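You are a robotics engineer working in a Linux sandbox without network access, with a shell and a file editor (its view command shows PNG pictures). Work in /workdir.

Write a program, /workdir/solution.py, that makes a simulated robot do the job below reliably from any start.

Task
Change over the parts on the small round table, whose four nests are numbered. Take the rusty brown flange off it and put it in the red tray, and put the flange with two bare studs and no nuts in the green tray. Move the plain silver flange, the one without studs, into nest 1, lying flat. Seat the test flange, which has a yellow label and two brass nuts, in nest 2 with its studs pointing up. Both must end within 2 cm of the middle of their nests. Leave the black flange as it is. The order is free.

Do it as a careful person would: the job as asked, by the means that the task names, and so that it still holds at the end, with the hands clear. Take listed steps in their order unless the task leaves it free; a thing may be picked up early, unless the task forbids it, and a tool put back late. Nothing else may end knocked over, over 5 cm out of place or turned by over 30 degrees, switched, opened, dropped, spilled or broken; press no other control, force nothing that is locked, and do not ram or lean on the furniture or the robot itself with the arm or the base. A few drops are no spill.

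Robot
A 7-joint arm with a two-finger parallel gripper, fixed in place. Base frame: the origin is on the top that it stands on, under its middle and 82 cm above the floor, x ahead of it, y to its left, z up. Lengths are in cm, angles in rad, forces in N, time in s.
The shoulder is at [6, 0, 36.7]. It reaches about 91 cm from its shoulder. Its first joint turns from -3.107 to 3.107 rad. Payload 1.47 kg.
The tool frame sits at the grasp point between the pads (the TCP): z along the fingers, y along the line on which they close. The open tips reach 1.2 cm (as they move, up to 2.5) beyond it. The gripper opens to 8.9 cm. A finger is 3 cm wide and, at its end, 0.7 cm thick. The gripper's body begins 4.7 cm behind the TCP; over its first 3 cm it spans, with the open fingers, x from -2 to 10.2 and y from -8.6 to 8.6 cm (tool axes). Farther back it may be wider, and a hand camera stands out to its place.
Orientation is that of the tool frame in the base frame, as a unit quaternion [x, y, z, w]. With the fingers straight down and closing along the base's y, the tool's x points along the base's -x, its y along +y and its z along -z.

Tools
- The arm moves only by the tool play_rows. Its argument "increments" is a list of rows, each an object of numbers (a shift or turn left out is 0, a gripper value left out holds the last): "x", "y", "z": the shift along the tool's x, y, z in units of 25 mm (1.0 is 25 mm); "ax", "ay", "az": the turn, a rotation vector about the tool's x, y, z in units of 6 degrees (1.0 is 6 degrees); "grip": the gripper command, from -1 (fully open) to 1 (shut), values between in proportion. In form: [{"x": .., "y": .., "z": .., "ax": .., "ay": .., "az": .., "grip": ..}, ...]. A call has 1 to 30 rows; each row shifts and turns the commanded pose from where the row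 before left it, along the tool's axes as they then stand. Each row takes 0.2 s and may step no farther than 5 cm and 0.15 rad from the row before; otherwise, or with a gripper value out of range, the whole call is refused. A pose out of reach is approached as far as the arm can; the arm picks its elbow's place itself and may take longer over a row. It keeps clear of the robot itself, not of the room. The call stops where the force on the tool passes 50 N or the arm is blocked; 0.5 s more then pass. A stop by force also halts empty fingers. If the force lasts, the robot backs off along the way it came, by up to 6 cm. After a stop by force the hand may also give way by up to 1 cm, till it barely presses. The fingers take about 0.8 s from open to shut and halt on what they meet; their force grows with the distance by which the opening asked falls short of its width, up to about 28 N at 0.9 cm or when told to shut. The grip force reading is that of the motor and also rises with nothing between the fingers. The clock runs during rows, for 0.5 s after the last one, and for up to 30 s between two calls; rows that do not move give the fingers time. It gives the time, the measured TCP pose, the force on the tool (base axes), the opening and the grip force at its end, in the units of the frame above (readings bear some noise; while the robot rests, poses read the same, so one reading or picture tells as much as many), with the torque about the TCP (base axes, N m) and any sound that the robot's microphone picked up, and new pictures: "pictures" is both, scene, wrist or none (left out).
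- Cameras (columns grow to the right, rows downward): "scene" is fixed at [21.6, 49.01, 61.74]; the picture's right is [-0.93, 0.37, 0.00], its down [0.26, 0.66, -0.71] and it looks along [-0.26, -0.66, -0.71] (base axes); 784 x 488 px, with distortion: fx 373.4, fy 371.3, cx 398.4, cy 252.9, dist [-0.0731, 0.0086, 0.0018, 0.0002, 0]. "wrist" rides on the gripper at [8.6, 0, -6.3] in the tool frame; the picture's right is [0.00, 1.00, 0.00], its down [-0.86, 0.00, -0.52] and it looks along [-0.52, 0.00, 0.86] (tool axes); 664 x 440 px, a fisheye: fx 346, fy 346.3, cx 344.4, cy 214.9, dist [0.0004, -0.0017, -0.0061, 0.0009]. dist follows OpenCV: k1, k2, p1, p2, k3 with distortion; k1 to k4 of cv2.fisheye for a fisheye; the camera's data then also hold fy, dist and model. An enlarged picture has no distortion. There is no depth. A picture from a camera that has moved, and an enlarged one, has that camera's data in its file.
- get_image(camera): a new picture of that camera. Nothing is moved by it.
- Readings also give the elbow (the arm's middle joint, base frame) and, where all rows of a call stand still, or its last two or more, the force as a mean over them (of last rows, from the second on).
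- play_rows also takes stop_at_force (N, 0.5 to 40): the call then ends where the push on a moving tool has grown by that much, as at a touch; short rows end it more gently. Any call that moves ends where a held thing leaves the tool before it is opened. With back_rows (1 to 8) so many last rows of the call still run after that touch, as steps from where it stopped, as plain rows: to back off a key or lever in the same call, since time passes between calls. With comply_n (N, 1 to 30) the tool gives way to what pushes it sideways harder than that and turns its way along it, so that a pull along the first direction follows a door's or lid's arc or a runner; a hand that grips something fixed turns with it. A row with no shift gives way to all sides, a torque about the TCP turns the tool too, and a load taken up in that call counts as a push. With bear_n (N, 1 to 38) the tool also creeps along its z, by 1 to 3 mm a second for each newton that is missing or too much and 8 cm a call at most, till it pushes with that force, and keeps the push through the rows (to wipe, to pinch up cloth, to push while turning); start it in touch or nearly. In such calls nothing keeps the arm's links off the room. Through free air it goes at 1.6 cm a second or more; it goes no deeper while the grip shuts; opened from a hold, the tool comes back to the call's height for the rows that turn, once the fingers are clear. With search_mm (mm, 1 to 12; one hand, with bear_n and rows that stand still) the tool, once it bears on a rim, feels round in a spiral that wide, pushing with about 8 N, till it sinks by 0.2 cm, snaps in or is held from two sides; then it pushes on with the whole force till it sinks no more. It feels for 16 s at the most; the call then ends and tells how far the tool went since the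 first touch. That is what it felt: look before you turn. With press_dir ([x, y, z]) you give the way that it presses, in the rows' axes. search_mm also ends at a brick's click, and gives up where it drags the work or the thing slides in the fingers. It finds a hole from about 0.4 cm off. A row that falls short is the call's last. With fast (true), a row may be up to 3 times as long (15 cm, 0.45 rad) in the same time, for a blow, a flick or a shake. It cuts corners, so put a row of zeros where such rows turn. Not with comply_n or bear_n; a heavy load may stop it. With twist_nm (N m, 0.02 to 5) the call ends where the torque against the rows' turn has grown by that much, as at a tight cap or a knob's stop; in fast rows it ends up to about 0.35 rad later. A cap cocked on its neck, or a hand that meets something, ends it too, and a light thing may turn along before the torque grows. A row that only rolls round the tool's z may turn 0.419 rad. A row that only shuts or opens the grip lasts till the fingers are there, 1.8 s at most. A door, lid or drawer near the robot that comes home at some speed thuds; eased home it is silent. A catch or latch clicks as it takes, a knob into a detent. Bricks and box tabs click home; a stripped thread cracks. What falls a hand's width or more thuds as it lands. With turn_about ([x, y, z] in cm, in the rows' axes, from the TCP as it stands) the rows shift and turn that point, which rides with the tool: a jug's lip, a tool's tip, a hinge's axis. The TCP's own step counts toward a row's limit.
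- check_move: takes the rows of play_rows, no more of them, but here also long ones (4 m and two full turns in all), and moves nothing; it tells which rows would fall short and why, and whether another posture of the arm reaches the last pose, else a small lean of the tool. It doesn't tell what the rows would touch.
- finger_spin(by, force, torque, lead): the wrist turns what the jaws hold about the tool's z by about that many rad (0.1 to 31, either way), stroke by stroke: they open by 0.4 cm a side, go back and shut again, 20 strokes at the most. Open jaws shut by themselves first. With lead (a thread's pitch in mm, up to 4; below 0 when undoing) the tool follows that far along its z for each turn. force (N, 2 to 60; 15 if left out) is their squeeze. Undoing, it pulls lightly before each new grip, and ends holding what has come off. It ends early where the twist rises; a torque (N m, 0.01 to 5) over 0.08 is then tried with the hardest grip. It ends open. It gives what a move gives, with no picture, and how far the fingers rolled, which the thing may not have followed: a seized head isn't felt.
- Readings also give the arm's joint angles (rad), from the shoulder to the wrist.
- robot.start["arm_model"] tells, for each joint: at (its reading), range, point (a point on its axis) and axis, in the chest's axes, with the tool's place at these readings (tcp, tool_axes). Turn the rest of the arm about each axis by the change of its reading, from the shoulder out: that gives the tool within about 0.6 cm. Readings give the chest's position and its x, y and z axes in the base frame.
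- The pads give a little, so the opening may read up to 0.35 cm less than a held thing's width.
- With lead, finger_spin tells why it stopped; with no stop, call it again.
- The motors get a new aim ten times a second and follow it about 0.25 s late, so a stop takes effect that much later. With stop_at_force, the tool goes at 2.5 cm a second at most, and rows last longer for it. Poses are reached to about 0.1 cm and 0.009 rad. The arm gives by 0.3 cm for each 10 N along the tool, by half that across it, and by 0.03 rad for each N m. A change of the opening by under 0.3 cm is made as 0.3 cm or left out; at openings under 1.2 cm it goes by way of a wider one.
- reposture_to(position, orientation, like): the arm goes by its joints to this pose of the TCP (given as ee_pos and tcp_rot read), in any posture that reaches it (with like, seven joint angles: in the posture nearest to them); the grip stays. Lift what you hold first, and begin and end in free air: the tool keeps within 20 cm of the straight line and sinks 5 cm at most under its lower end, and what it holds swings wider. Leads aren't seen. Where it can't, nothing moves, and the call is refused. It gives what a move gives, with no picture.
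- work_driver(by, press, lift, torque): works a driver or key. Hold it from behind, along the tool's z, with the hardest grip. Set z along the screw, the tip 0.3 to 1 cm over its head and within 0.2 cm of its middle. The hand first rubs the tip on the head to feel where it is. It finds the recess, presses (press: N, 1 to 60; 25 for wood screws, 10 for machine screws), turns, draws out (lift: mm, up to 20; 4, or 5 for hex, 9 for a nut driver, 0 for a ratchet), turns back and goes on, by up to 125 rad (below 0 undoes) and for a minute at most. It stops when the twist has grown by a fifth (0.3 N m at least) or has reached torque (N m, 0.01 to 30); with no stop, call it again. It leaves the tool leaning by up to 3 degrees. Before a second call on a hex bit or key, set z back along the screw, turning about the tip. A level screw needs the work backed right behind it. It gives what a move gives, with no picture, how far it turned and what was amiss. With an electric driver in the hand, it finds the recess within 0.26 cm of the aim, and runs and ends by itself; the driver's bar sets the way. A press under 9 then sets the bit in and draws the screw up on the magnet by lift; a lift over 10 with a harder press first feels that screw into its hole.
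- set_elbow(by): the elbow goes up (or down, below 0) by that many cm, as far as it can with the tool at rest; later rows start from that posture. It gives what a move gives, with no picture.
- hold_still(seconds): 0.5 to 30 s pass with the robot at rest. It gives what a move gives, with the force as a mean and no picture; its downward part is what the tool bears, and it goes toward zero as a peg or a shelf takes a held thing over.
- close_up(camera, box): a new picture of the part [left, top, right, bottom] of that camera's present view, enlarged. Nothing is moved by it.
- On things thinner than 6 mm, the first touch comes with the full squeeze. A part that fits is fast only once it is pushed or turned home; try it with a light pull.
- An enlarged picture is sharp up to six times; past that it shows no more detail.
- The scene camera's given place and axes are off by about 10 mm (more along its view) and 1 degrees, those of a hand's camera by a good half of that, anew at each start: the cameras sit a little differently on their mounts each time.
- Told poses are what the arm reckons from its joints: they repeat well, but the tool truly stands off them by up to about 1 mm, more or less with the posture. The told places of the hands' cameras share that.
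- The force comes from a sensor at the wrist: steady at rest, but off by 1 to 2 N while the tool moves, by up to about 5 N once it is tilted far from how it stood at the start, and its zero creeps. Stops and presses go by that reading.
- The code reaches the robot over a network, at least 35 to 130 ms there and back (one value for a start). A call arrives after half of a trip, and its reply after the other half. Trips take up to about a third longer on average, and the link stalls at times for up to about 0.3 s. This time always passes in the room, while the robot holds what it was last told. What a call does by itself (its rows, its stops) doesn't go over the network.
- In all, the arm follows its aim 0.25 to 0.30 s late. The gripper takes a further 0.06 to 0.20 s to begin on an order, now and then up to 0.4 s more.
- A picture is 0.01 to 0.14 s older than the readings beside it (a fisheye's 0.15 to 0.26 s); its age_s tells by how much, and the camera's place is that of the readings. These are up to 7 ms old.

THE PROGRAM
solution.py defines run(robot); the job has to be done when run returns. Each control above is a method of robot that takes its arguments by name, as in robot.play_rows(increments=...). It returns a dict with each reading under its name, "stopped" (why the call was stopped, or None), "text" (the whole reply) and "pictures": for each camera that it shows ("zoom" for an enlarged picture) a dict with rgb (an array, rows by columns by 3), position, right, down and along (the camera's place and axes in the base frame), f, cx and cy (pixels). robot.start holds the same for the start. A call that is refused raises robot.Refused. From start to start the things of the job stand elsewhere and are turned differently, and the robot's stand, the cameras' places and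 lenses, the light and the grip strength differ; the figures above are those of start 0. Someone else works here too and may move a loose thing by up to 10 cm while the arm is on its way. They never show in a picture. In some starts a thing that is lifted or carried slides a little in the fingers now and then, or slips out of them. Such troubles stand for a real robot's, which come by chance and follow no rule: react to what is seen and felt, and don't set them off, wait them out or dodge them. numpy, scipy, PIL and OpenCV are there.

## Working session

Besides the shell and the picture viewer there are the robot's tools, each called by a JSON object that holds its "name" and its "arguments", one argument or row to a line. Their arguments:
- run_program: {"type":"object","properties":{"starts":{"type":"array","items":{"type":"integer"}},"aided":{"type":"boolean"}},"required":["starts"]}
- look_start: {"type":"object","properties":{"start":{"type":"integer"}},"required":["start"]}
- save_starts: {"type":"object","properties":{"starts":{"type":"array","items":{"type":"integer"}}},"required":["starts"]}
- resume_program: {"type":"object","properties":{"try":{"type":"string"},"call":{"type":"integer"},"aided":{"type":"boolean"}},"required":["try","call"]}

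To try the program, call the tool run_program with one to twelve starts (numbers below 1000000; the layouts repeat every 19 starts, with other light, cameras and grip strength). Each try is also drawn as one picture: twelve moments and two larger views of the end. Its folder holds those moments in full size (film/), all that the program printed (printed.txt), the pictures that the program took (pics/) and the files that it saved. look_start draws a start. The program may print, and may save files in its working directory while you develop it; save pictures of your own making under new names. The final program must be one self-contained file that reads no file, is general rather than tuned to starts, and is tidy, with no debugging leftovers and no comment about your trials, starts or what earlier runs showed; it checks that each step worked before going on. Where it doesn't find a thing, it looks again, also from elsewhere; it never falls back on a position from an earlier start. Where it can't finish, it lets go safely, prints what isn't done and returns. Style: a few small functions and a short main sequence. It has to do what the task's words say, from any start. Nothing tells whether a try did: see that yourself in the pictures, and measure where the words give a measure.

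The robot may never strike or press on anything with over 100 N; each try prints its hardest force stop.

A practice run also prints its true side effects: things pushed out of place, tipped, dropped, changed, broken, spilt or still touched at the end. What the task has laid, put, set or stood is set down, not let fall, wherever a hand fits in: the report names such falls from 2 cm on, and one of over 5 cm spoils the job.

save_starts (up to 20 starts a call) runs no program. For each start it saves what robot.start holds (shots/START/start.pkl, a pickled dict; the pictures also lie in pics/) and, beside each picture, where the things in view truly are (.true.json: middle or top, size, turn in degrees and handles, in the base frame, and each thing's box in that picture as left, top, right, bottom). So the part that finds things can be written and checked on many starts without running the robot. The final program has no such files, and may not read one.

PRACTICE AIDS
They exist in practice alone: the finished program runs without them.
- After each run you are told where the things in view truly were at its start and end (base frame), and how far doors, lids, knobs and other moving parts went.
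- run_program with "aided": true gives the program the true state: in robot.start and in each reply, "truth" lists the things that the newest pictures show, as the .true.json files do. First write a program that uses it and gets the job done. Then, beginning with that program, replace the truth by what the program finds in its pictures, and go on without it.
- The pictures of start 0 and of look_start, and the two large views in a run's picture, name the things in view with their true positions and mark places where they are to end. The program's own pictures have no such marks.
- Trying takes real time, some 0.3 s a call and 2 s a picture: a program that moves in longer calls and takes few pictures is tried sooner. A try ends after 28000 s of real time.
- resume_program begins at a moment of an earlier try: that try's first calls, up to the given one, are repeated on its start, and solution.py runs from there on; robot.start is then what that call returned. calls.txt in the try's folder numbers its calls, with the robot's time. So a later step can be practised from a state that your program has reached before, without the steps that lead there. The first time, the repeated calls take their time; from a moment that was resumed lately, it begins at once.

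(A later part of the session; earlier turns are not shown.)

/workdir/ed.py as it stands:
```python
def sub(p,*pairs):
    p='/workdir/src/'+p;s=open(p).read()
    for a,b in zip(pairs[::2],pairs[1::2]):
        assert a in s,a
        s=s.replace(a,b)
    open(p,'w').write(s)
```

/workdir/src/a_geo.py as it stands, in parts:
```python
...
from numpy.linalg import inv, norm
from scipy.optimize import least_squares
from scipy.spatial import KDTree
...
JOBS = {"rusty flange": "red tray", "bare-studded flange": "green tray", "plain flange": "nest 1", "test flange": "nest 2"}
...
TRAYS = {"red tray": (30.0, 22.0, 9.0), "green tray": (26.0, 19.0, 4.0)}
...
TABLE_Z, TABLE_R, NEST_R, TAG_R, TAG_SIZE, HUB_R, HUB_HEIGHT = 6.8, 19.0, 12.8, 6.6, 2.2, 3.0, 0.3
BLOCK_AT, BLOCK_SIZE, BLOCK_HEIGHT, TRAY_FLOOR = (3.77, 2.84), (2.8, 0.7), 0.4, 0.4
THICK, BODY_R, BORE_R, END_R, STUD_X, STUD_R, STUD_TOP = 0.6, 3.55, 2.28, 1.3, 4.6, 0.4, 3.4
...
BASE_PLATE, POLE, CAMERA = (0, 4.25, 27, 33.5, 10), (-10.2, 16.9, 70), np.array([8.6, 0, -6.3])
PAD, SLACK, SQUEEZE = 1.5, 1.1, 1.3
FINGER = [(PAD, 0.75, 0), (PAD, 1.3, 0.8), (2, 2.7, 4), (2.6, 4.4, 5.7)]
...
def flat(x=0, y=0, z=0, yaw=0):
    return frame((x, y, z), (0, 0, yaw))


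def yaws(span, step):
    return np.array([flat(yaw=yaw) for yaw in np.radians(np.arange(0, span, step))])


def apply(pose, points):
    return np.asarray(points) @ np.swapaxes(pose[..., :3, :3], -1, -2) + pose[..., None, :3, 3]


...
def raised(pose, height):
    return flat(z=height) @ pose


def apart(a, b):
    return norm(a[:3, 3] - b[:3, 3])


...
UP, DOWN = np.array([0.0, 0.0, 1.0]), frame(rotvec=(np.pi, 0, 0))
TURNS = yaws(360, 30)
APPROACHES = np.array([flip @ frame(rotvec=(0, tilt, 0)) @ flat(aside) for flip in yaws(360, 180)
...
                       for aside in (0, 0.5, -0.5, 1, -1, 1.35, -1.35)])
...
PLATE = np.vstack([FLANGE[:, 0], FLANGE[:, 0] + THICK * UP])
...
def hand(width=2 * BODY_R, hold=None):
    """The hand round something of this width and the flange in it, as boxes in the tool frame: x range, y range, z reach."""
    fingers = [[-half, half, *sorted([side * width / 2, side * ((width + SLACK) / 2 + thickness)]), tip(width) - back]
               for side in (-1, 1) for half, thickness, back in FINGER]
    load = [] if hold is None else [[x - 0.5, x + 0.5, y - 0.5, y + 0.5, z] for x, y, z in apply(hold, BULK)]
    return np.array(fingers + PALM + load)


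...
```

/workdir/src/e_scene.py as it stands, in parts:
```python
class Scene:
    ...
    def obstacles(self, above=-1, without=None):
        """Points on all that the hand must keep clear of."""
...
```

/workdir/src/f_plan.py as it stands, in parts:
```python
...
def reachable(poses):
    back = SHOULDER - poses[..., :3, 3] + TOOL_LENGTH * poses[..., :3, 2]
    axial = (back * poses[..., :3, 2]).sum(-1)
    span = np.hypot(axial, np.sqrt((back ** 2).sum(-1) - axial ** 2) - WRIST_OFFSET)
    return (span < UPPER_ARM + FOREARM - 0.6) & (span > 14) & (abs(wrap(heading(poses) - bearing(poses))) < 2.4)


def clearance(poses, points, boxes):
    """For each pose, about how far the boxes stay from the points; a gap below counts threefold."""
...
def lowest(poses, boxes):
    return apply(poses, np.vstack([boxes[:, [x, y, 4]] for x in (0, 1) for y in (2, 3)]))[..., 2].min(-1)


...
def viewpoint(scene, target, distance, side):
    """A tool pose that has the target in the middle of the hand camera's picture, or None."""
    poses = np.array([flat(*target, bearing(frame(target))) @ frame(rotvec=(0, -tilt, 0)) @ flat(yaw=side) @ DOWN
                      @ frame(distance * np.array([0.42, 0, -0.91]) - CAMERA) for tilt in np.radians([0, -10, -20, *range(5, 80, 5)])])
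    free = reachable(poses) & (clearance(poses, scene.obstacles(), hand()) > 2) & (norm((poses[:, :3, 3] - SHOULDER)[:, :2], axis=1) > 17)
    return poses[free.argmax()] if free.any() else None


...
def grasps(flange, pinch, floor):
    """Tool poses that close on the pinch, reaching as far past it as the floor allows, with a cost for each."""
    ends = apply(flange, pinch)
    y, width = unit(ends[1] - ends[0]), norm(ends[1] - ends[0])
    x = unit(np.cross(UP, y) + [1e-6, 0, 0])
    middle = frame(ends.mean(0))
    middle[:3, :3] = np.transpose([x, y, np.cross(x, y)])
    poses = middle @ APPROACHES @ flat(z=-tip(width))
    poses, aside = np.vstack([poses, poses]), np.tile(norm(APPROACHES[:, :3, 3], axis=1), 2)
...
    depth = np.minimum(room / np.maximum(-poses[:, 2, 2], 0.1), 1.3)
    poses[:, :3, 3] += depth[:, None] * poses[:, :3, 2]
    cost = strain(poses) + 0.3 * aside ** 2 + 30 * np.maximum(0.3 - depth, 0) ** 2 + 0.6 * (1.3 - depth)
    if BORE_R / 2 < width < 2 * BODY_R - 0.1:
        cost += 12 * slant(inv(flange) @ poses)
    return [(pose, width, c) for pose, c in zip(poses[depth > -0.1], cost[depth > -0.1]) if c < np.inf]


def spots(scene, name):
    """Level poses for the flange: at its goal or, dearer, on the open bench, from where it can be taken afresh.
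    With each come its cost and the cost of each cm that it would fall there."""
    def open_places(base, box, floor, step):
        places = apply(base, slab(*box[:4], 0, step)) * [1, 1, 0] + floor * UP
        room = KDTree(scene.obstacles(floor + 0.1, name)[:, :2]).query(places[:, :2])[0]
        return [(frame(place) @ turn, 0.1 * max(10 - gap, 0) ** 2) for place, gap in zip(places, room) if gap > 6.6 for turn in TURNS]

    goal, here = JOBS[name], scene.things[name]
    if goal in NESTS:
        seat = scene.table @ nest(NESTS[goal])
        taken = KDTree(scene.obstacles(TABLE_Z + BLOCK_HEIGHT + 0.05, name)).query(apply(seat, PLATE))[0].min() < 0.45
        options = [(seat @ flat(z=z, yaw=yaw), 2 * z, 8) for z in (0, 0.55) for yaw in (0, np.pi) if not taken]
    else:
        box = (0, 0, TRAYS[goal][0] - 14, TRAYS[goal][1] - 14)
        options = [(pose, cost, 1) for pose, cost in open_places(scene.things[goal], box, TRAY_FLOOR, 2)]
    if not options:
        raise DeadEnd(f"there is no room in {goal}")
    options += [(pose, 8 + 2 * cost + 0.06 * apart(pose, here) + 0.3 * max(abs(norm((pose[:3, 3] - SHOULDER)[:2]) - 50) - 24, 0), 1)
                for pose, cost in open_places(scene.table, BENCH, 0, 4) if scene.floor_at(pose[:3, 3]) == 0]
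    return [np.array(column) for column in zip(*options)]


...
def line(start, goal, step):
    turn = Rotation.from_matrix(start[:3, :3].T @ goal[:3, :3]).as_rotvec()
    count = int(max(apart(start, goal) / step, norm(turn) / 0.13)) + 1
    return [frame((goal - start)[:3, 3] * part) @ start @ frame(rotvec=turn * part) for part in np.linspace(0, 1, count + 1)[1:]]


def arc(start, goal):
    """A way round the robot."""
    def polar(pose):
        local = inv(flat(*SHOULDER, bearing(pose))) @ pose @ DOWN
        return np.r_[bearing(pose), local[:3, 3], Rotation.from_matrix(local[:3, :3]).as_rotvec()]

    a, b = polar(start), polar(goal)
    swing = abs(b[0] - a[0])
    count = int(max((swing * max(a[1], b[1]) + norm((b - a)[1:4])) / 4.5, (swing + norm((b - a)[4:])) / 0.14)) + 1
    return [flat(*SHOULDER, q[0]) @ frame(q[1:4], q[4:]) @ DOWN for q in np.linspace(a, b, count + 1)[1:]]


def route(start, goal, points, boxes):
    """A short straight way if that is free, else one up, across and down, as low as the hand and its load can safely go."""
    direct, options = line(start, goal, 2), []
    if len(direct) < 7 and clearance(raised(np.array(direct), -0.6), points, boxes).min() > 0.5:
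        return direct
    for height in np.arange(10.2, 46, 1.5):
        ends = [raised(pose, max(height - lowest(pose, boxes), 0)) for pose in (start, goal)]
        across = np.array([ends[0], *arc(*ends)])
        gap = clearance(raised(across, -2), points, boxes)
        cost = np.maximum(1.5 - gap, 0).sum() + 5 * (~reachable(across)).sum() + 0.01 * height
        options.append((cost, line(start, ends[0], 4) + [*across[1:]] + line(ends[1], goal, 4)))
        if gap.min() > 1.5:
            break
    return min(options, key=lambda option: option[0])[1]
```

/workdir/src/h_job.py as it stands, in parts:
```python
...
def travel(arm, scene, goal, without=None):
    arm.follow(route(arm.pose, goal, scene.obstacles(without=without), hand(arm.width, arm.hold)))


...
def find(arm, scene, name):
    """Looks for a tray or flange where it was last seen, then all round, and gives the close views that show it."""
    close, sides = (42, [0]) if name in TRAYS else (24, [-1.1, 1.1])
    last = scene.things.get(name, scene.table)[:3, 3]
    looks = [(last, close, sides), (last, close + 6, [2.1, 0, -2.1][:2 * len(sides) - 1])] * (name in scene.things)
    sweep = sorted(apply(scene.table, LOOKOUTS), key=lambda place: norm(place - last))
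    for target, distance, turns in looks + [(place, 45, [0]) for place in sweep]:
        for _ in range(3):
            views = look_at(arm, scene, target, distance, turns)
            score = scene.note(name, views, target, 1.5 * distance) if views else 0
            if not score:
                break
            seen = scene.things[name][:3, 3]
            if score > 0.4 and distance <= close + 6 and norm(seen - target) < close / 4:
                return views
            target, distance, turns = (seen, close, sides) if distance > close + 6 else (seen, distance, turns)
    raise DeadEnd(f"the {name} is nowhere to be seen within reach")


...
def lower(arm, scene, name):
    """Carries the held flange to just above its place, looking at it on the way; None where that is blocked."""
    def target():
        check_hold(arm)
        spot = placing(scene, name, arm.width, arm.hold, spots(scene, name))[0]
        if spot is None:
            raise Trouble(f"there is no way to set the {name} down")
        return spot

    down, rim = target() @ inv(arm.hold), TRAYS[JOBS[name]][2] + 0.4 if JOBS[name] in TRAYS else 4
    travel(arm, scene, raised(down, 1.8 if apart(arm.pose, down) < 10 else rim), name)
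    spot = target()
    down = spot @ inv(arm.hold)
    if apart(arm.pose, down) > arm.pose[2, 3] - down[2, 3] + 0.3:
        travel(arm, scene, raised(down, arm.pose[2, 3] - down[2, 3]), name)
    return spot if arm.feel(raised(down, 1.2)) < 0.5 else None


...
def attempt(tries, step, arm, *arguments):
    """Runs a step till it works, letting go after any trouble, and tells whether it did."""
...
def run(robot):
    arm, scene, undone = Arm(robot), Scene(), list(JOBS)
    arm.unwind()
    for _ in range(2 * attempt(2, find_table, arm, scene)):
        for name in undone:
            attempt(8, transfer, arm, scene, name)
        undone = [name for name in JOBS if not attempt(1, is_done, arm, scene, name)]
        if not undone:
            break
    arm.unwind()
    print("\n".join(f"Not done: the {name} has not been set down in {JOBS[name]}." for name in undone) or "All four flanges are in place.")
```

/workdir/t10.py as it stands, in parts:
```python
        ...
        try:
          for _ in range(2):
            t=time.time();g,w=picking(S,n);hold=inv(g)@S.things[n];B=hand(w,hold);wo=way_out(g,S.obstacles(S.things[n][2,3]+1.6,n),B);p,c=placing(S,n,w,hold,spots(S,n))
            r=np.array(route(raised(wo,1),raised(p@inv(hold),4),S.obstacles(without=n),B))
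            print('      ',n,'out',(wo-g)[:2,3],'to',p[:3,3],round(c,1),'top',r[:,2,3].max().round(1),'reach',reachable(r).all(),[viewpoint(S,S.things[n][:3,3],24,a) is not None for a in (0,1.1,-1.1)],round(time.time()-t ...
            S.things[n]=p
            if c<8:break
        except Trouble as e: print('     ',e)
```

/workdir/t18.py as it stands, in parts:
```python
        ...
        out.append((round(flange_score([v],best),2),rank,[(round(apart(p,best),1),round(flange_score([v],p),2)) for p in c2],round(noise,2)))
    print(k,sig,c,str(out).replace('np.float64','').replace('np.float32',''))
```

```bash
cd /workdir; rm -rf src_v2; cp -r src src_v2; python - <<'E'
from ed import sub
s=open('src/f_plan.py').read()
a=s.index('def route(')
s=s[:a]+'''def route(start, goal, points, boxes):
    """A short straight way if that is free, else one up, across and down, everywhere as low as is safe."""
    def safe_lift(pose):
        poses = LIFTS @ pose
        cost = np.maximum(1.5 - clearance(raised(poses, -2), points, boxes), 0) + 5 * ~reachable(poses)
        return LIFTS[np.argmin(cost + 0.01 * LIFTS[:, 2, 3]), 2, 3]

    direct = line(start, goal, 2)
    if len(direct) < 10 and clearance(raised(np.array(direct), -0.6), points, boxes).min() > 0.5:
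        return direct
    ends = [raised(pose, max(CRUISE - lowest(pose, boxes), 0)) for pose in (start, goal)]
    across = [ends[0], *arc(*ends)]
    way = [start, *map(raised, across, maximum_filter1d([safe_lift(pose) for pose in across], 3)), goal]
    return [pose for leg in itertools.pairwise(way) for pose in line(*leg, 4.6)]
'''
open('src/f_plan.py','w').write(s)
sub('f_plan.py','/ 4.5, (swing + norm((b - a)[4:])) / 0.14)) + 1','/ 4.2, (swing + norm((b - a)[4:])) / 0.128)) + 1',
'''    room = lowest(poses, hand(width)) - floor - np.repeat([-0.02, BLOCK_HEIGHT + 0.05], len(APPROACHES))
''','''    room = lowest(poses, hand(width)) - floor - np.repeat([-0.1, BLOCK_HEIGHT + 0.02], len(APPROACHES))
''',
'30 * np.maximum(0.3 - depth, 0) ** 2 + 0.6 * (1.3 - depth)','10 * np.maximum(0.65 - depth, 0) ** 2 + 0.3 * (1.3 - depth)',
'''    """Level poses for the flange: at its goal or, dearer, on the open bench, from where it can be taken afresh.
    With each come its cost and the cost of each cm that it would fall there."""''',
'''    """Level poses for the flange, with the cost of each and of each cm that it would fall there. Besides its goal
    there are stops where it is taken afresh: the hub, for a deeper hold before a high carry, and the open bench."""''',
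'''    options += [(pose, 8 +''','''    hub = raised(scene.table, HUB_HEIGHT)
    if goal in TRAYS and 1 < apart(here, hub) < TABLE_R:
        options += [(pose, -4, 1) for pose in hub @ TURNS if room_at(pose) > 1]
    options += [(pose, 8 +''',
'''        taken = KDTree(scene.obstacles(TABLE_Z + BLOCK_HEIGHT + 0.05, name)).query(apply(seat, PLATE))[0].min() < 0.45
''','',
'for yaw in (0, np.pi) if not taken]','for yaw in (0, np.pi) if room_at(seat) > 0.45]',
'''    goal, here = JOBS[name], scene.things[name]
''','''    def room_at(pose):
        return KDTree(scene.obstacles(TABLE_Z + BLOCK_HEIGHT + 0.05, name)).query(apply(pose, PLATE))[0].min()

    goal, here = JOBS[name], scene.things[name]
''')
sub('a_geo.py','from scipy.optimize','from scipy.ndimage import maximum_filter1d\nfrom scipy.optimize',
'TURNS = yaws(360, 30)\n','TURNS, LIFTS = yaws(360, 30), np.array([flat(z=z) for z in np.arange(0, 6, 0.2) ** 2])\n',
'PAD, SLACK, SQUEEZE = 1.5, 1.1, 1.3','PAD, SLACK, SQUEEZE, CRUISE = 1.5, 1.1, 1.3, TABLE_Z + STUD_TOP')
sub('h_job.py','''    down, rim = target() @ inv(arm.hold), TRAYS[JOBS[name]][2] + 0.4 if JOBS[name] in TRAYS else 4
    travel(arm, scene, raised(down, 1.8 if apart(arm.pose, down) < 10 else rim), name)
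''','''    spot, rim = target(), TRAYS[JOBS[name]][2] if JOBS[name] in TRAYS else 0
    hover = 1.8 if apart(arm.pose @ arm.hold, spot) < 17 else max(STUD_TOP, rim - spot[2, 3]) + 0.5
    travel(arm, scene, raised(spot @ inv(arm.hold), hover), name)
''','attempt(8, transfer','attempt(12, transfer')
s=open('t10.py').read().replace('for _ in range(2)','for _ in range(3)').replace('if c<8:break','if -1<c<8 and apart(p,S.table)>1:break').replace("raised(p@inv(hold),4)","raised(p@inv(hold),1.8 if apart(p,S.things[n])<17 else 4)").replace("'top',r[:,2,3].max().round(1)","'z',r[:,2,3].round().astype(int).tolist(),'tips',(lowest(g,hand(w))-S.things[n][2,3]).round(2)").replace(",[viewpoint(S,S.things[n][:3,3],24,a) is not None for a in (0,1.1,-1.1)]","").replace("'out',(wo-g)[:2,3],","")
open('t10.py','w').write(s)
E
python t10.py 0 16 2>&1 | sed 's/np.float64//g; s/array//g; s/  */ /g;s/, /,/g' | cut -c1-170
```

```text
0
 grasp cost 0.6 ((7.1),(0.3),([30.9,-2.6,8.6,60. ,0. ,0. ]))
 rusty flange to [ 6. -34.2 0.8] 0.4 z [12,12,12,12,12,12,12,12,12,12,12,12,14,14,14,14,14,14,14,14,12,9,6] tips -0.4 reach True 0.3 s
 grasp cost -3.4 ((7.1),(0.2),([ 44.7,-11.2,8.6,-47.9,0. ,0. ]))
 bare-studded flange to [41.5 -2.5 7.5] -3.6 z [14,14,14,14,13,13,13,12,12,12,11] tips -0.4 reach True 0.2 s
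 grasp cost 0.6 ((7.1),(0.3),([41.5,-2.5,9.1,4. ,0. ,0. ]))
 bare-studded flange to [20.66 27.4 0.68] 0.4 z [12,12,12,12,12,12,12,12,12,12,12,12,9,6] tips -0.28 reach True 0.3 s
 grasp cost 1.8 ((7.1),(0.9),([ 41.5,10.3,8.6,-16.2,0. ,0. ]))
 plain flange to [28.7 -2.5 6.9] 1.0 z [12,12,12,12,12,12,12,12,12,12,13,13,13,13,13] tips -0.1 reach True 0.2 s
 grasp cost 2.1 ((7.1),(1.0),([ -6.1,31.6,1.8,-30. ,0. ,0. ]))
 test flange to [ 41.5 -15.3 6.9] 1.1 z [8,12,12,12,12,12,12,12,12,12,12,12,12,12,12,12,12,12,12,13,13,13,13,13,13,13,13,13] tips -0.1 reach True 0.4 s
16
 grasp cost 1.0 ((7.1),(0.6),([ 67. ,-30.2,8.6,26.3,0. ,0. ]))
 rusty flange to [36. -4.9 0.7] 0.3 z [12,12,12,12,12,13,13,14,14,14,14,14,14,14,12,9,6] tips -0.3 reach True 0.5 s
 grasp cost -0.3 ((7.1),(2.1),([ 54.8,-42. ,8.8,-49.3,8. ,0. ]))
 bare-studded flange to [ 67.5 -41.5 7.2] -3.5 z [11,11,11,11,11,11,11,11,11] tips -0.1 reach True 0.4 s
 grasp cost 6.2 ((7.1),(2.7),([ 67.5,-41.5,9.1,22. ,38. ,0. ]))
 bare-studded flange to [ 86.42 -18.28 0.9 ] 3.6 z [13,13,13,13,13,13,13,13,13,13,13,10,7] tips -0.5 reach True 2.7 s
 grasp cost 8.7 ((7.1),(4.0),([ 77.9,-37.6,9.1,-37.4,46. ,0. ]))
 plain flange to [ 67.5 -28.7 6.9] 4.0 z [13,13,13,13,13,13,13,13,13,13,13,13,13,13,11] tips -0.1 reach True 0.3 s
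 grasp cost 4.8 ((7.1),(2.8),([84.2,5.2,2.2,-3.8,23. ,0. ]))
 test flange to [ 54.7 -41.5 6.9] 2.0 z [8,13,13,13,13,13,13,13,13,13,13,13,13,13,13,13,13,13,13,13,13] tips -0.1 reach True 0.6 s
```

```bash
cd /workdir; ls; wc -l src/*; cat build.sh; cat src/a_geo.py src/b_see.py src/c_table.py
```

```text
__pycache__
aided.py
aided_full.py
allt.pkl
base.py
build.sh
dev.py
ed.py
lg.sh
lib.py
mont.py
mot.py
mount0.npy
pics
plans.py
plot.py
runs
shots
solution.py
src
src_v1
src_v2
start0
t1.py
t10.py
t11.py
t12.py
t13.py
t14.py
t15.py
t16.py
t17.py
t18.py
t19.py
t2.py
t20.py
t21.py
t22.py
t23.py
t24.py
t25.py
t26.py
t3.py
t4.py
t5.py
t6.py
t7.py
t8.py
t9.py
tri.py
v
vis.py
  212 src/a_geo.py
  112 src/b_see.py
   43 src/c_table.py
   94 src/d_things.py
   69 src/e_scene.py
  194 src/f_plan.py
   63 src/g_arm.py
  224 src/h_job.py
   76 src/z_debug.py
    0 src/zz_opts.py
 1087 total
#!/bin/bash
cd /workdir
if [ "$1" = final ]; then cat src/[a-y]_*.py | grep -v '# DEV$' > solution.py; else cat src/*.py > solution.py; fi
python -m py_compile solution.py && wc -l solution.py
"""Changes over the flanges on the round table. Lengths are in cm, angles in rad, poses are 4x4 matrices."""
import contextlib
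import itertools

import cv2
import numpy as np
from numpy.linalg import inv, norm
from scipy.ndimage import maximum_filter1d
from scipy.optimize import least_squares
from scipy.spatial import KDTree
from scipy.spatial.transform import Rotation

JOBS = {"rusty flange": "red tray", "bare-studded flange": "green tray", "plain flange": "nest 1", "test flange": "nest 2"}
NESTS = {"nest 1": 1, "nest 2": 2}
TRAYS = {"red tray": (30.0, 22.0, 9.0), "green tray": (26.0, 19.0, 4.0)}
STUDDED = ("bare-studded flange", "test flange")

# The parts. A flange's origin is the middle of its underside, with x along it; the table's x points to nest 1.
TABLE_Z, TABLE_R, NEST_R, TAG_R, TAG_SIZE, HUB_R, HUB_HEIGHT = 6.8, 19.0, 12.8, 6.6, 2.2, 3.0, 0.3
BLOCK_AT, BLOCK_SIZE, BLOCK_HEIGHT, TRAY_FLOOR = (3.77, 2.84), (2.8, 0.7), 0.4, 0.4
THICK, BODY_R, BORE_R, END_R, STUD_X, STUD_R, STUD_TOP = 0.6, 3.55, 2.28, 1.3, 4.6, 0.4, 3.4
FLANK = np.arcsin((BODY_R - END_R) / STUD_X)
# Boxes are x, y, length, width and top. These stand in the table's frame, their tops counted from the bench.
BENCH, GREY_TRAY, CUP, CUP_R = (15, 0, 64, 92, 0), (-8.5, -36.5, 19, 26, 4), (10.5, 40.5, 5), 4.5
CONTROL_BOX = [(16.7, 25, 11.6, 12.2, 4.1), (18.4, 22.3, 3.8, 3.8, 6), (18.4, 28.4, 2.6, 2.6, 5.2)]
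SCALE = [(-9.2, 37.5, 22.5, 19, 3.7), (-12.7, 37.5, 15, 18.5, 4.9), (-2, 42, 2.4, 7, 4.7)]
PRESSES = (-12, 85, 26, 68, 40)
LOOKOUTS = np.array([(x, y, -TABLE_Z) for x in (2, 36) for y in (-34, 0, 34)])
EQUIPMENT = [*CONTROL_BOX, *SCALE, PRESSES]

# The robot. A finger widens in steps: half its width, its thickness and how far behind the tip that begins.
SHOULDER, UPPER_ARM, FOREARM, WRIST_OFFSET, TOOL_LENGTH = np.array([6.0, 0.0, 36.7]), 29.77, 35.12, 7.6, 24.7
BASE_PLATE, POLE, CAMERA = (0, 4.25, 27, 33.5, 10), (-10.2, 16.9, 70), np.array([8.6, 0, -6.3])
PAD, SLACK, SQUEEZE, CRUISE = 1.5, 1.1, 1.3, TABLE_Z + STUD_TOP
FINGER = [(PAD, 0.75, 0), (PAD, 1.3, 0.8), (2, 2.7, 4), (2.6, 4.4, 5.7)]
PALM = [[-2.6, 2.6, -5.5, 5.5, -4.7], [0, 10.8, -1.9, 1.9, -5], [-4, 4, -6.5, 6.5, -7.7], [-6.7, 0, -1.9, 1.9, -7.6],
        [-5, 5, -6.5, 6.5, -13]]


class Trouble(Exception):
    """A step did not work out."""


class DeadEnd(Trouble):
    """A step that is not worth trying again at once."""


# ---------------------------------------------------------------- geometry

def frame(position=(0, 0, 0), rotvec=(0, 0, 0)):
    pose = np.eye(4)
    pose[:3, :3], pose[:3, 3] = Rotation.from_rotvec(rotvec).as_matrix(), position
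    return pose


def flat(x=0, y=0, z=0, yaw=0):
    return frame((x, y, z), (0, 0, yaw))


def yaws(span, step):
    return np.array([flat(yaw=yaw) for yaw in np.radians(np.arange(0, span, step))])


def apply(pose, points):
    return np.asarray(points) @ np.swapaxes(pose[..., :3, :3], -1, -2) + pose[..., None, :3, 3]


def wrap(angle):
    return (angle + np.pi) % (2 * np.pi) - np.pi


def heading(pose):
    return np.arctan2(pose[..., 1, 0], pose[..., 0, 0])


def bearing(pose):
    return np.arctan2(pose[..., 1, 3] - SHOULDER[1], pose[..., 0, 3] - SHOULDER[0])


def slant(pose):
    return np.arccos(np.clip(abs(pose[..., 2, 2]), 0, 1))


def unit(vector):
    return vector / (norm(vector, axis=-1, keepdims=True) + 1e-9)


def raised(pose, height):
    return flat(z=height) @ pose


def apart(a, b):
    return norm(a[:3, 3] - b[:3, 3])


def grid(length, width, step):
    x, y = np.meshgrid(*[np.linspace(-size / 2, size / 2, round(size / step) + 1) for size in (length, width)])
    return np.stack([x, y, 0 * x], -1)


def slab(x, y, length, width, top, step=1.5):
    return grid(length, width, step).reshape(-1, 3) + [x, y, top]


def loop(corners, step):
    """A closed polygon as short segments, an array of shape (n, 2, 3)."""
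    corners = np.vstack([corners, corners[:1]])
    way = np.r_[0, np.cumsum(norm(np.diff(corners, axis=0), axis=1))]
    count = round(way[-1] / step)
    at = (np.arange(count)[:, None] + [0.5, 0.55]) * way[-1] / count
    return np.stack([np.interp(at, way, corners[:, i]) for i in range(3)], -1)


def circle(radius, centre=(0, 0, 0), step=0.3):
    angles = np.radians(np.arange(360))
    return loop(radius * np.c_[np.cos(angles), np.sin(angles), 0 * angles] + centre, step)


def rectangle(length, width, step=0.3):
    return loop(np.array([[1, 1, 0], [-1, 1, 0], [-1, -1, 0], [1, -1, 0]]) * [length / 2, width / 2, 0], step)


def wall(outline, centre):
    """Points on an upright wall, whose top is the outline round centre."""
    return np.vstack([outline[:, 0] + centre - depth * UP for depth in np.arange(0, centre[2], 2)])


def hull(*outlines):
    points = np.vstack(outlines)[:, 0]
    return loop(points[cv2.convexHull(points[:, :2].astype("f4"), returnPoints=False)[:, 0]], 0.3)


def nest(number):
    return flat(yaw=(number - 1) * np.pi / 2) @ flat(NEST_R, yaw=np.pi / 2)


def tag(number):
    return nest(number) @ flat(y=NEST_R - TAG_R)


UP, DOWN = np.array([0.0, 0.0, 1.0]), frame(rotvec=(np.pi, 0, 0))
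TURNS, LIFTS = yaws(360, 30), np.array([flat(z=z) for z in np.arange(0, 6, 0.2) ** 2])
APPROACHES = np.array([flip @ frame(rotvec=(0, tilt, 0)) @ flat(aside) for flip in yaws(360, 180)
                       for tilt in np.radians([0, 8, -8, 16, -16, 23, -23, 30, -30, 38, -38, 46, -46, 52, -52])
                       for aside in (0, 0.5, -0.5, 1, -1, 1.35, -1.35)])
STUDS = np.array([[-STUD_X, 0, 0], [STUD_X, 0, 0]])
OUTLINE = hull(circle(BODY_R, step=0.05), *[circle(END_R, stud, 0.05) for stud in STUDS])
FLANGE = np.vstack([OUTLINE, circle(BORE_R)[:, ::-1]])
HOLES = np.vstack([circle(0.55, stud + THICK * UP, 0.15) for stud in STUDS])
STUD_TOPS = np.vstack([circle(STUD_R, stud + STUD_TOP * UP, 0.15) for stud in STUDS])
RINGS = np.vstack([circle(TABLE_R, step=0.6), circle(HUB_R, HUB_HEIGHT * UP)])
TAGS = np.vstack([apply(tag(n), rectangle(TAG_SIZE, TAG_SIZE, 0.275)) for n in (1, 2, 3, 4)])
BLOCKS = np.vstack([apply(nest(n) @ flat(i * BLOCK_AT[0], j * BLOCK_AT[1], 0, -i * j * FLANK), rectangle(*BLOCK_SIZE, 0.35))
                    for n in (1, 2, 3, 4) for i in (-1, 1) for j in (-1, 1)])
PLATE = np.vstack([FLANGE[:, 0], FLANGE[:, 0] + THICK * UP])
SHANKS = np.vstack([circle(STUD_R, stud + z * UP, 0.4)[:, 0] for stud in STUDS for z in (1, 1.8, 2.6, STUD_TOP)])
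BULK = np.vstack([OUTLINE[::5, 0], STUDS + STUD_TOP * UP])
SENSOR = apply(flat(z=TABLE_Z, yaw=0.75 * np.pi),
               np.vstack([slab(18.4, 0, 8.6, 2.4, 2.9, 0.8), slab(15.3, 0, 1.4, 1.4, 6.9, 0.7), slab(19.6, 0, 7.2, 0.8, 8.4, 0.8)]))
FIXTURES = np.vstack([SENSOR, *[circle(r, TABLE_Z * UP, 1)[:, 0] for r in (TABLE_R, 17, 14, 11, 8, 5)],
                      circle(TABLE_R, (TABLE_Z - 1.3) * UP, 1)[:, 0], circle(HUB_R, (TABLE_Z + HUB_HEIGHT) * UP, 1)[:, 0],
                      BLOCKS[:, 0] + (TABLE_Z + BLOCK_HEIGHT) * UP, wall(circle(CUP_R, step=0.8), CUP),
                      wall(rectangle(*GREY_TRAY[2:4], 0.8), [*GREY_TRAY[:2], GREY_TRAY[4]]),
                      *[slab(*box, 1.3 if box[2] < 12 else 2.5) for box in EQUIPMENT],
                      wall(rectangle(*PRESSES[2:4], 3), [*PRESSES[:2], PRESSES[4]])[::2]]) - TABLE_Z * UP


def body(name):
    return np.vstack([PLATE, SHANKS]) if name in STUDDED else PLATE


def tip(opening):
    """How far the fingertips reach beyond the TCP."""
    return np.sqrt(5.5 ** 2 - (opening / 2 - 0.9) ** 2) - 2.95


def hand(width=2 * BODY_R, hold=None):
    """The hand round something of this width and the flange in it, as boxes in the tool frame: x range, y range, z reach."""
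    fingers = [[-half, half, *sorted([side * width / 2, side * ((width + SLACK) / 2 + thickness)]), tip(width) - back]
               for side in (-1, 1) for half, thickness, back in FINGER]
    load = [] if hold is None else [[x - 0.5, x + 0.5, y - 0.5, y + 0.5, z] for x, y, z in apply(hold, BULK)]
    return np.array(fingers + PALM + load)


# ---------------------------------------------------------------- the edges that a part shows to an eye

def facing(walls, eye):
    return np.cross(walls[:, 1] - walls[:, 0], eye - walls[:, 0])[:, 2] < 0


def silhouette(walls, height, eye):
    return walls + ~facing(walls, eye)[:, None, None] * height * UP


def table_edges(eye):
    return np.vstack([RINGS, TAGS, silhouette(BLOCKS, BLOCK_HEIGHT, eye)])


def flange_edges(eye):
    near, far = (THICK, 0) if eye[2] > 0 else (0, THICK)
    return np.vstack([FLANGE + near * UP, FLANGE[facing(FLANGE, eye)] + far * UP])


def hole_edges(eye):
    """The far rims of the bolt holes, which studs would hide."""
    return HOLES[~facing(HOLES, eye)]


def stud_edges(eye):
    shank = (np.arange(1.5, 3.2, 0.15)[:, None, None] + [[0], [0.02]]) * UP
    across = STUD_R * unit(np.cross(eye - STUDS, UP))
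    return np.vstack([STUD_TOPS, *[shank + foot for foot in (*STUDS + across, *STUDS - across)]])


# ---------------------------------------------------------------- laying models on pictures

def edge_tensor(rgb):
    """Per pixel, the products xx, xy and yy of the colour gradient; 1 is about the faintest edge that counts."""
    roots = np.sqrt(rgb.astype("f4") + 10)
    smooth = cv2.GaussianBlur(roots, None, 0.7) + 2.5 * cv2.GaussianBlur(roots - roots.mean(-1, keepdims=True), None, 1.3)
    x, y = cv2.Sobel(smooth, -1, 1, 0), cv2.Sobel(smooth, -1, 0, 1)
    return np.dstack([(x * x).sum(-1), (x * y).sum(-1), (y * y).sum(-1)]) / 3


class View:
    """A picture with its camera; mount corrects the camera's told pose."""

    def __init__(self, picture, mount=np.eye(4), table=None):
        told = np.eye(4)
        told[:3] = np.transpose([picture[key] for key in ("right", "down", "along", "position")])
        self.picture, self.mount, self.table, self.pose = picture, mount, table, told @ mount
        self.rgb, self.tensor = picture["rgb"], edge_tensor(picture["rgb"])

    def hidden(self, points):
        """Which of the points the round table's top hides."""
        if self.table is None:
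            return np.zeros(points.shape[:-1], bool)
        eye = self.pose[:3, 3]
        crossing = eye + (points - eye) * (eye[2] - TABLE_Z) / (eye[2] - points[..., 2:])
        return (points[..., 2] < TABLE_Z - 1.5) & (norm(crossing - self.table[:3, 3], axis=-1) < TABLE_R + 0.3)

    def project(self, points):
        lens = self.picture
        x, y, z = np.moveaxis((points - self.pose[:3, 3]) @ self.pose[:3, :3], -1, 0)
        r = np.hypot(x, y) + 1e-9
        angle, k = np.arctan2(r, z), lens.get("dist", np.zeros(4))
        if lens.get("model") == "fisheye":
            bent = angle * np.polyval([*k[3::-1], 1], np.minimum(angle, 1.2) ** 2)
        else:
            bent = np.tan(np.minimum(angle, 1.1))
            bent = bent * np.polyval([k[1], k[0], 1], bent ** 2)
        return np.stack([lens["cx"] + lens["f"] * bent * x / r, lens["cy"] + lens.get("fy", lens["f"]) * bent * y / r], -1)

    def sample(self, points):
        return cv2.remap(self.rgb, self.project(points).astype("f4"), None, cv2.INTER_LINEAR)

    def eye(self, pose):
        return (inv(pose) @ self.pose)[:3, 3]

    def edges_near(self, segments, reach):
        """For each segment: its pixel, its normal, the way along that to the edge beside it, and how sure that is."""
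        pixels, ahead = np.moveaxis(self.project(segments), 1, 0)
        normals = unit(ahead - pixels)[:, ::-1] * [1, -1]
        steps = np.linspace(-3, 3, 25) * reach
        probes = pixels[:, None] + steps[:, None] * normals[:, None]
        xx, xy, yy = np.moveaxis(cv2.remap(self.tensor, probes.astype("f4"), None, cv2.INTER_CUBIC), -1, 0)
        across = xx * normals[:, :1] ** 2 + 2 * xy * normals[:, :1] * normals[:, 1:] + yy * normals[:, 1:] ** 2
        peaks = (across >= np.roll(across, 1, 1)) & (across >= np.roll(across, -1, 1))
        peaks[self.hidden(segments[:, 0])] = False
        weights = peaks * np.clip(across / (abs(xx + yy) + 1), 0, 1) ** 3 * np.exp(-0.5 * (steps / reach) ** 2)
        return pixels, normals, weights @ steps / (weights.sum(1) + 1e-9), weights.max(1)

    def support(self, model, pose, reach=1.2):
        """The share of the model's edges that the picture shows at this pose; a third may be hidden."""
        segments = apply(pose, model(self.eye(pose)))
        return self.edges_near(segments, reach)[3].mean() / max(1 - self.hidden(segments[:, 0]).mean(), 0.67)


def refine(views, model, start, spread, reaches=(4, 4, 3, 3, 2, 2, 1.5, 1.5, 1, 1)):
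    """The pose, within about spread (shift, turn) of start, that lays the model on the pictures' edges."""
    def posed(x):
        return start @ frame(x[:3], x[3:])

    x, tiny = np.zeros(6), 1e-4
    for reach in reaches:
        pose, nudged = posed(x), np.array([posed(x + nudge) for nudge in tiny * np.eye(6)])
        rows, wanted = [np.diag(2 * reach / np.array(spread))], [-2 * reach * x / spread]
        for view in views:
            segments = model(view.eye(pose))
            pixels, normals, offsets, weights = view.edges_near(apply(pose, segments), reach)
            slopes = ((view.project(apply(nudged, segments[:, 0])) - pixels) * normals).sum(-1) / tiny
            rows.append((slopes * np.sqrt(weights)).T)
            wanted.append(offsets * np.sqrt(weights))
        x = x + np.linalg.lstsq(np.vstack(rows), np.concatenate(wanted), rcond=None)[0]
    return posed(x)


def edge_directions(view, points):
    """For a grid of points, how surely an edge runs there and which way, as the cosine and sine of twice its angle."""
    pixels = cv2.resize(view.project(points).astype("f4"), None, fx=3, fy=3)
    xx, xy, yy = np.moveaxis(edge_tensor(cv2.remap(view.rgb, pixels, None, cv2.INTER_LINEAR)), -1, 0)
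    inside = ((pixels > 3) & (pixels < np.array(view.rgb.shape[1::-1]) - 4)).all(-1)
    directions = np.dstack([yy - xx, -2 * xy]) * (inside / (xx + yy + 1))[..., None]
    directions = cv2.resize(cv2.GaussianBlur(directions, None, 1.2), points.shape[1::-1], interpolation=cv2.INTER_AREA)
    return directions * ~view.hidden(points)[..., None]


def matches(view, segments, centre, size, turns, count=1, cell=0.3):
    """The poses within a square round centre, each one of the turns, at which an outline fits the picture best."""
    eye, shapes = view.pose[:3, 3] - centre, apply(turns[:, None], segments)
    shapes = (eye + (shapes - eye) * eye[2] / (eye[2] - shapes[..., 2:]))[..., :2]
    span = int(abs(shapes).max() / cell) + 2
    points = grid(*[2 * cell * (round(size / 2 / cell) + span)] * 2, cell) + centre
    directions, best, choice = edge_directions(view, points), -np.inf, 0
    for i, shape in enumerate(shapes):
        column, row = (np.round(shape[:, 0] / cell).astype(int) + span).T
        angle = 2 * np.arctan2(*(shape[:, 1] - shape[:, 0]).T[::-1])
        template = np.zeros((2 * span + 1, 2 * span + 1, 2), "f4")
        np.add.at(template, (row, column), np.c_[np.cos(angle), np.sin(angle)])
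        score = cv2.matchTemplate(directions, template, cv2.TM_CCORR)
        best, choice = np.maximum(score, best), np.where(score > best, i, choice)
    peaks = np.argwhere(best == cv2.dilate(best, np.ones((13, 13))))
    peaks = peaks[np.argsort(-best[tuple(peaks.T)])[:count]]
    return [frame(points[row + span, column + span]) @ turns[choice[row, column]] for row, column in peaks]


# ---------------------------------------------------------------- finding the things

def table_in(view, near, size):
    """The table's pose, up to quarter turns, and the share of its edges that show."""
    fits = []
    for error in (0, -1.3, 1.3, -2.6, 2.6):
        middle = matches(view, RINGS, [*near[:2], TABLE_Z + error], size, yaws(1, 1))[0]
        pose = matches(view, table_edges(view.eye(middle)), middle[:3, 3], 3, yaws(90, 2))[0]
        pose = refine([view], table_edges, pose, [1, 1, 1, 0.03, 0.03, 0.05], (6, 5, 4, 4, 3, 3, 2, 2, 1.5, 1.5, 1, 1))
        fits.append((pose, view.support(table_edges, pose)))
        if fits[-1][1] > 0.55:
            break
    return max(fits, key=lambda fit: fit[1])


def calibrate(views, poses):
    """The error of the hand camera's mount and the table pose with which the table's poses in all views agree."""
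    first, marks = flat(*poses[0][:2, 3], TABLE_Z, heading(poses[0])), BLOCKS[::8, 0]

    def unpack(x):
        return frame(x[:3], x[3:6]), first @ flat(x[6], x[7], 0, x[8])

    def misfit(x):
        (mount, table), errors = unpack(x), [x[:6] * [1, 1, 1, 50, 50, 50]]
        for view, pose in zip(views, poses):
            quarter = flat(yaw=np.round((heading(table) - heading(pose)) / (np.pi / 2)) * np.pi / 2)
            shown = view.pose @ inv(view.pose @ mount) @ table
            errors.append((view.project(apply(shown, marks)) - view.project(apply(pose @ quarter, marks))).ravel())
        return np.concatenate(errors)

    return unpack(least_squares(misfit, np.zeros(9), x_scale="jac").x)


def legibility(views, table):
    """How well the tags read 1, 2, 3, 4 with the table at this pose."""
    total = 0
    for number, view in itertools.product((1, 2, 3, 4), views):
        glyph = cv2.putText(np.zeros((35, 31), "u1"), str(number), (1, 31), cv2.FONT_HERSHEY_SIMPLEX, 1.4, 255, 5)
        patch = view.sample(apply(table @ tag(number), grid(TAG_SIZE, TAG_SIZE, 0.05)[::-1]))[..., 1]
        total += max(cv2.matchTemplate(patch, cv2.GaussianBlur(glyph, None, 1.5), cv2.TM_CCOEFF_NORMED).max(), 0) ** 3
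    return total
```

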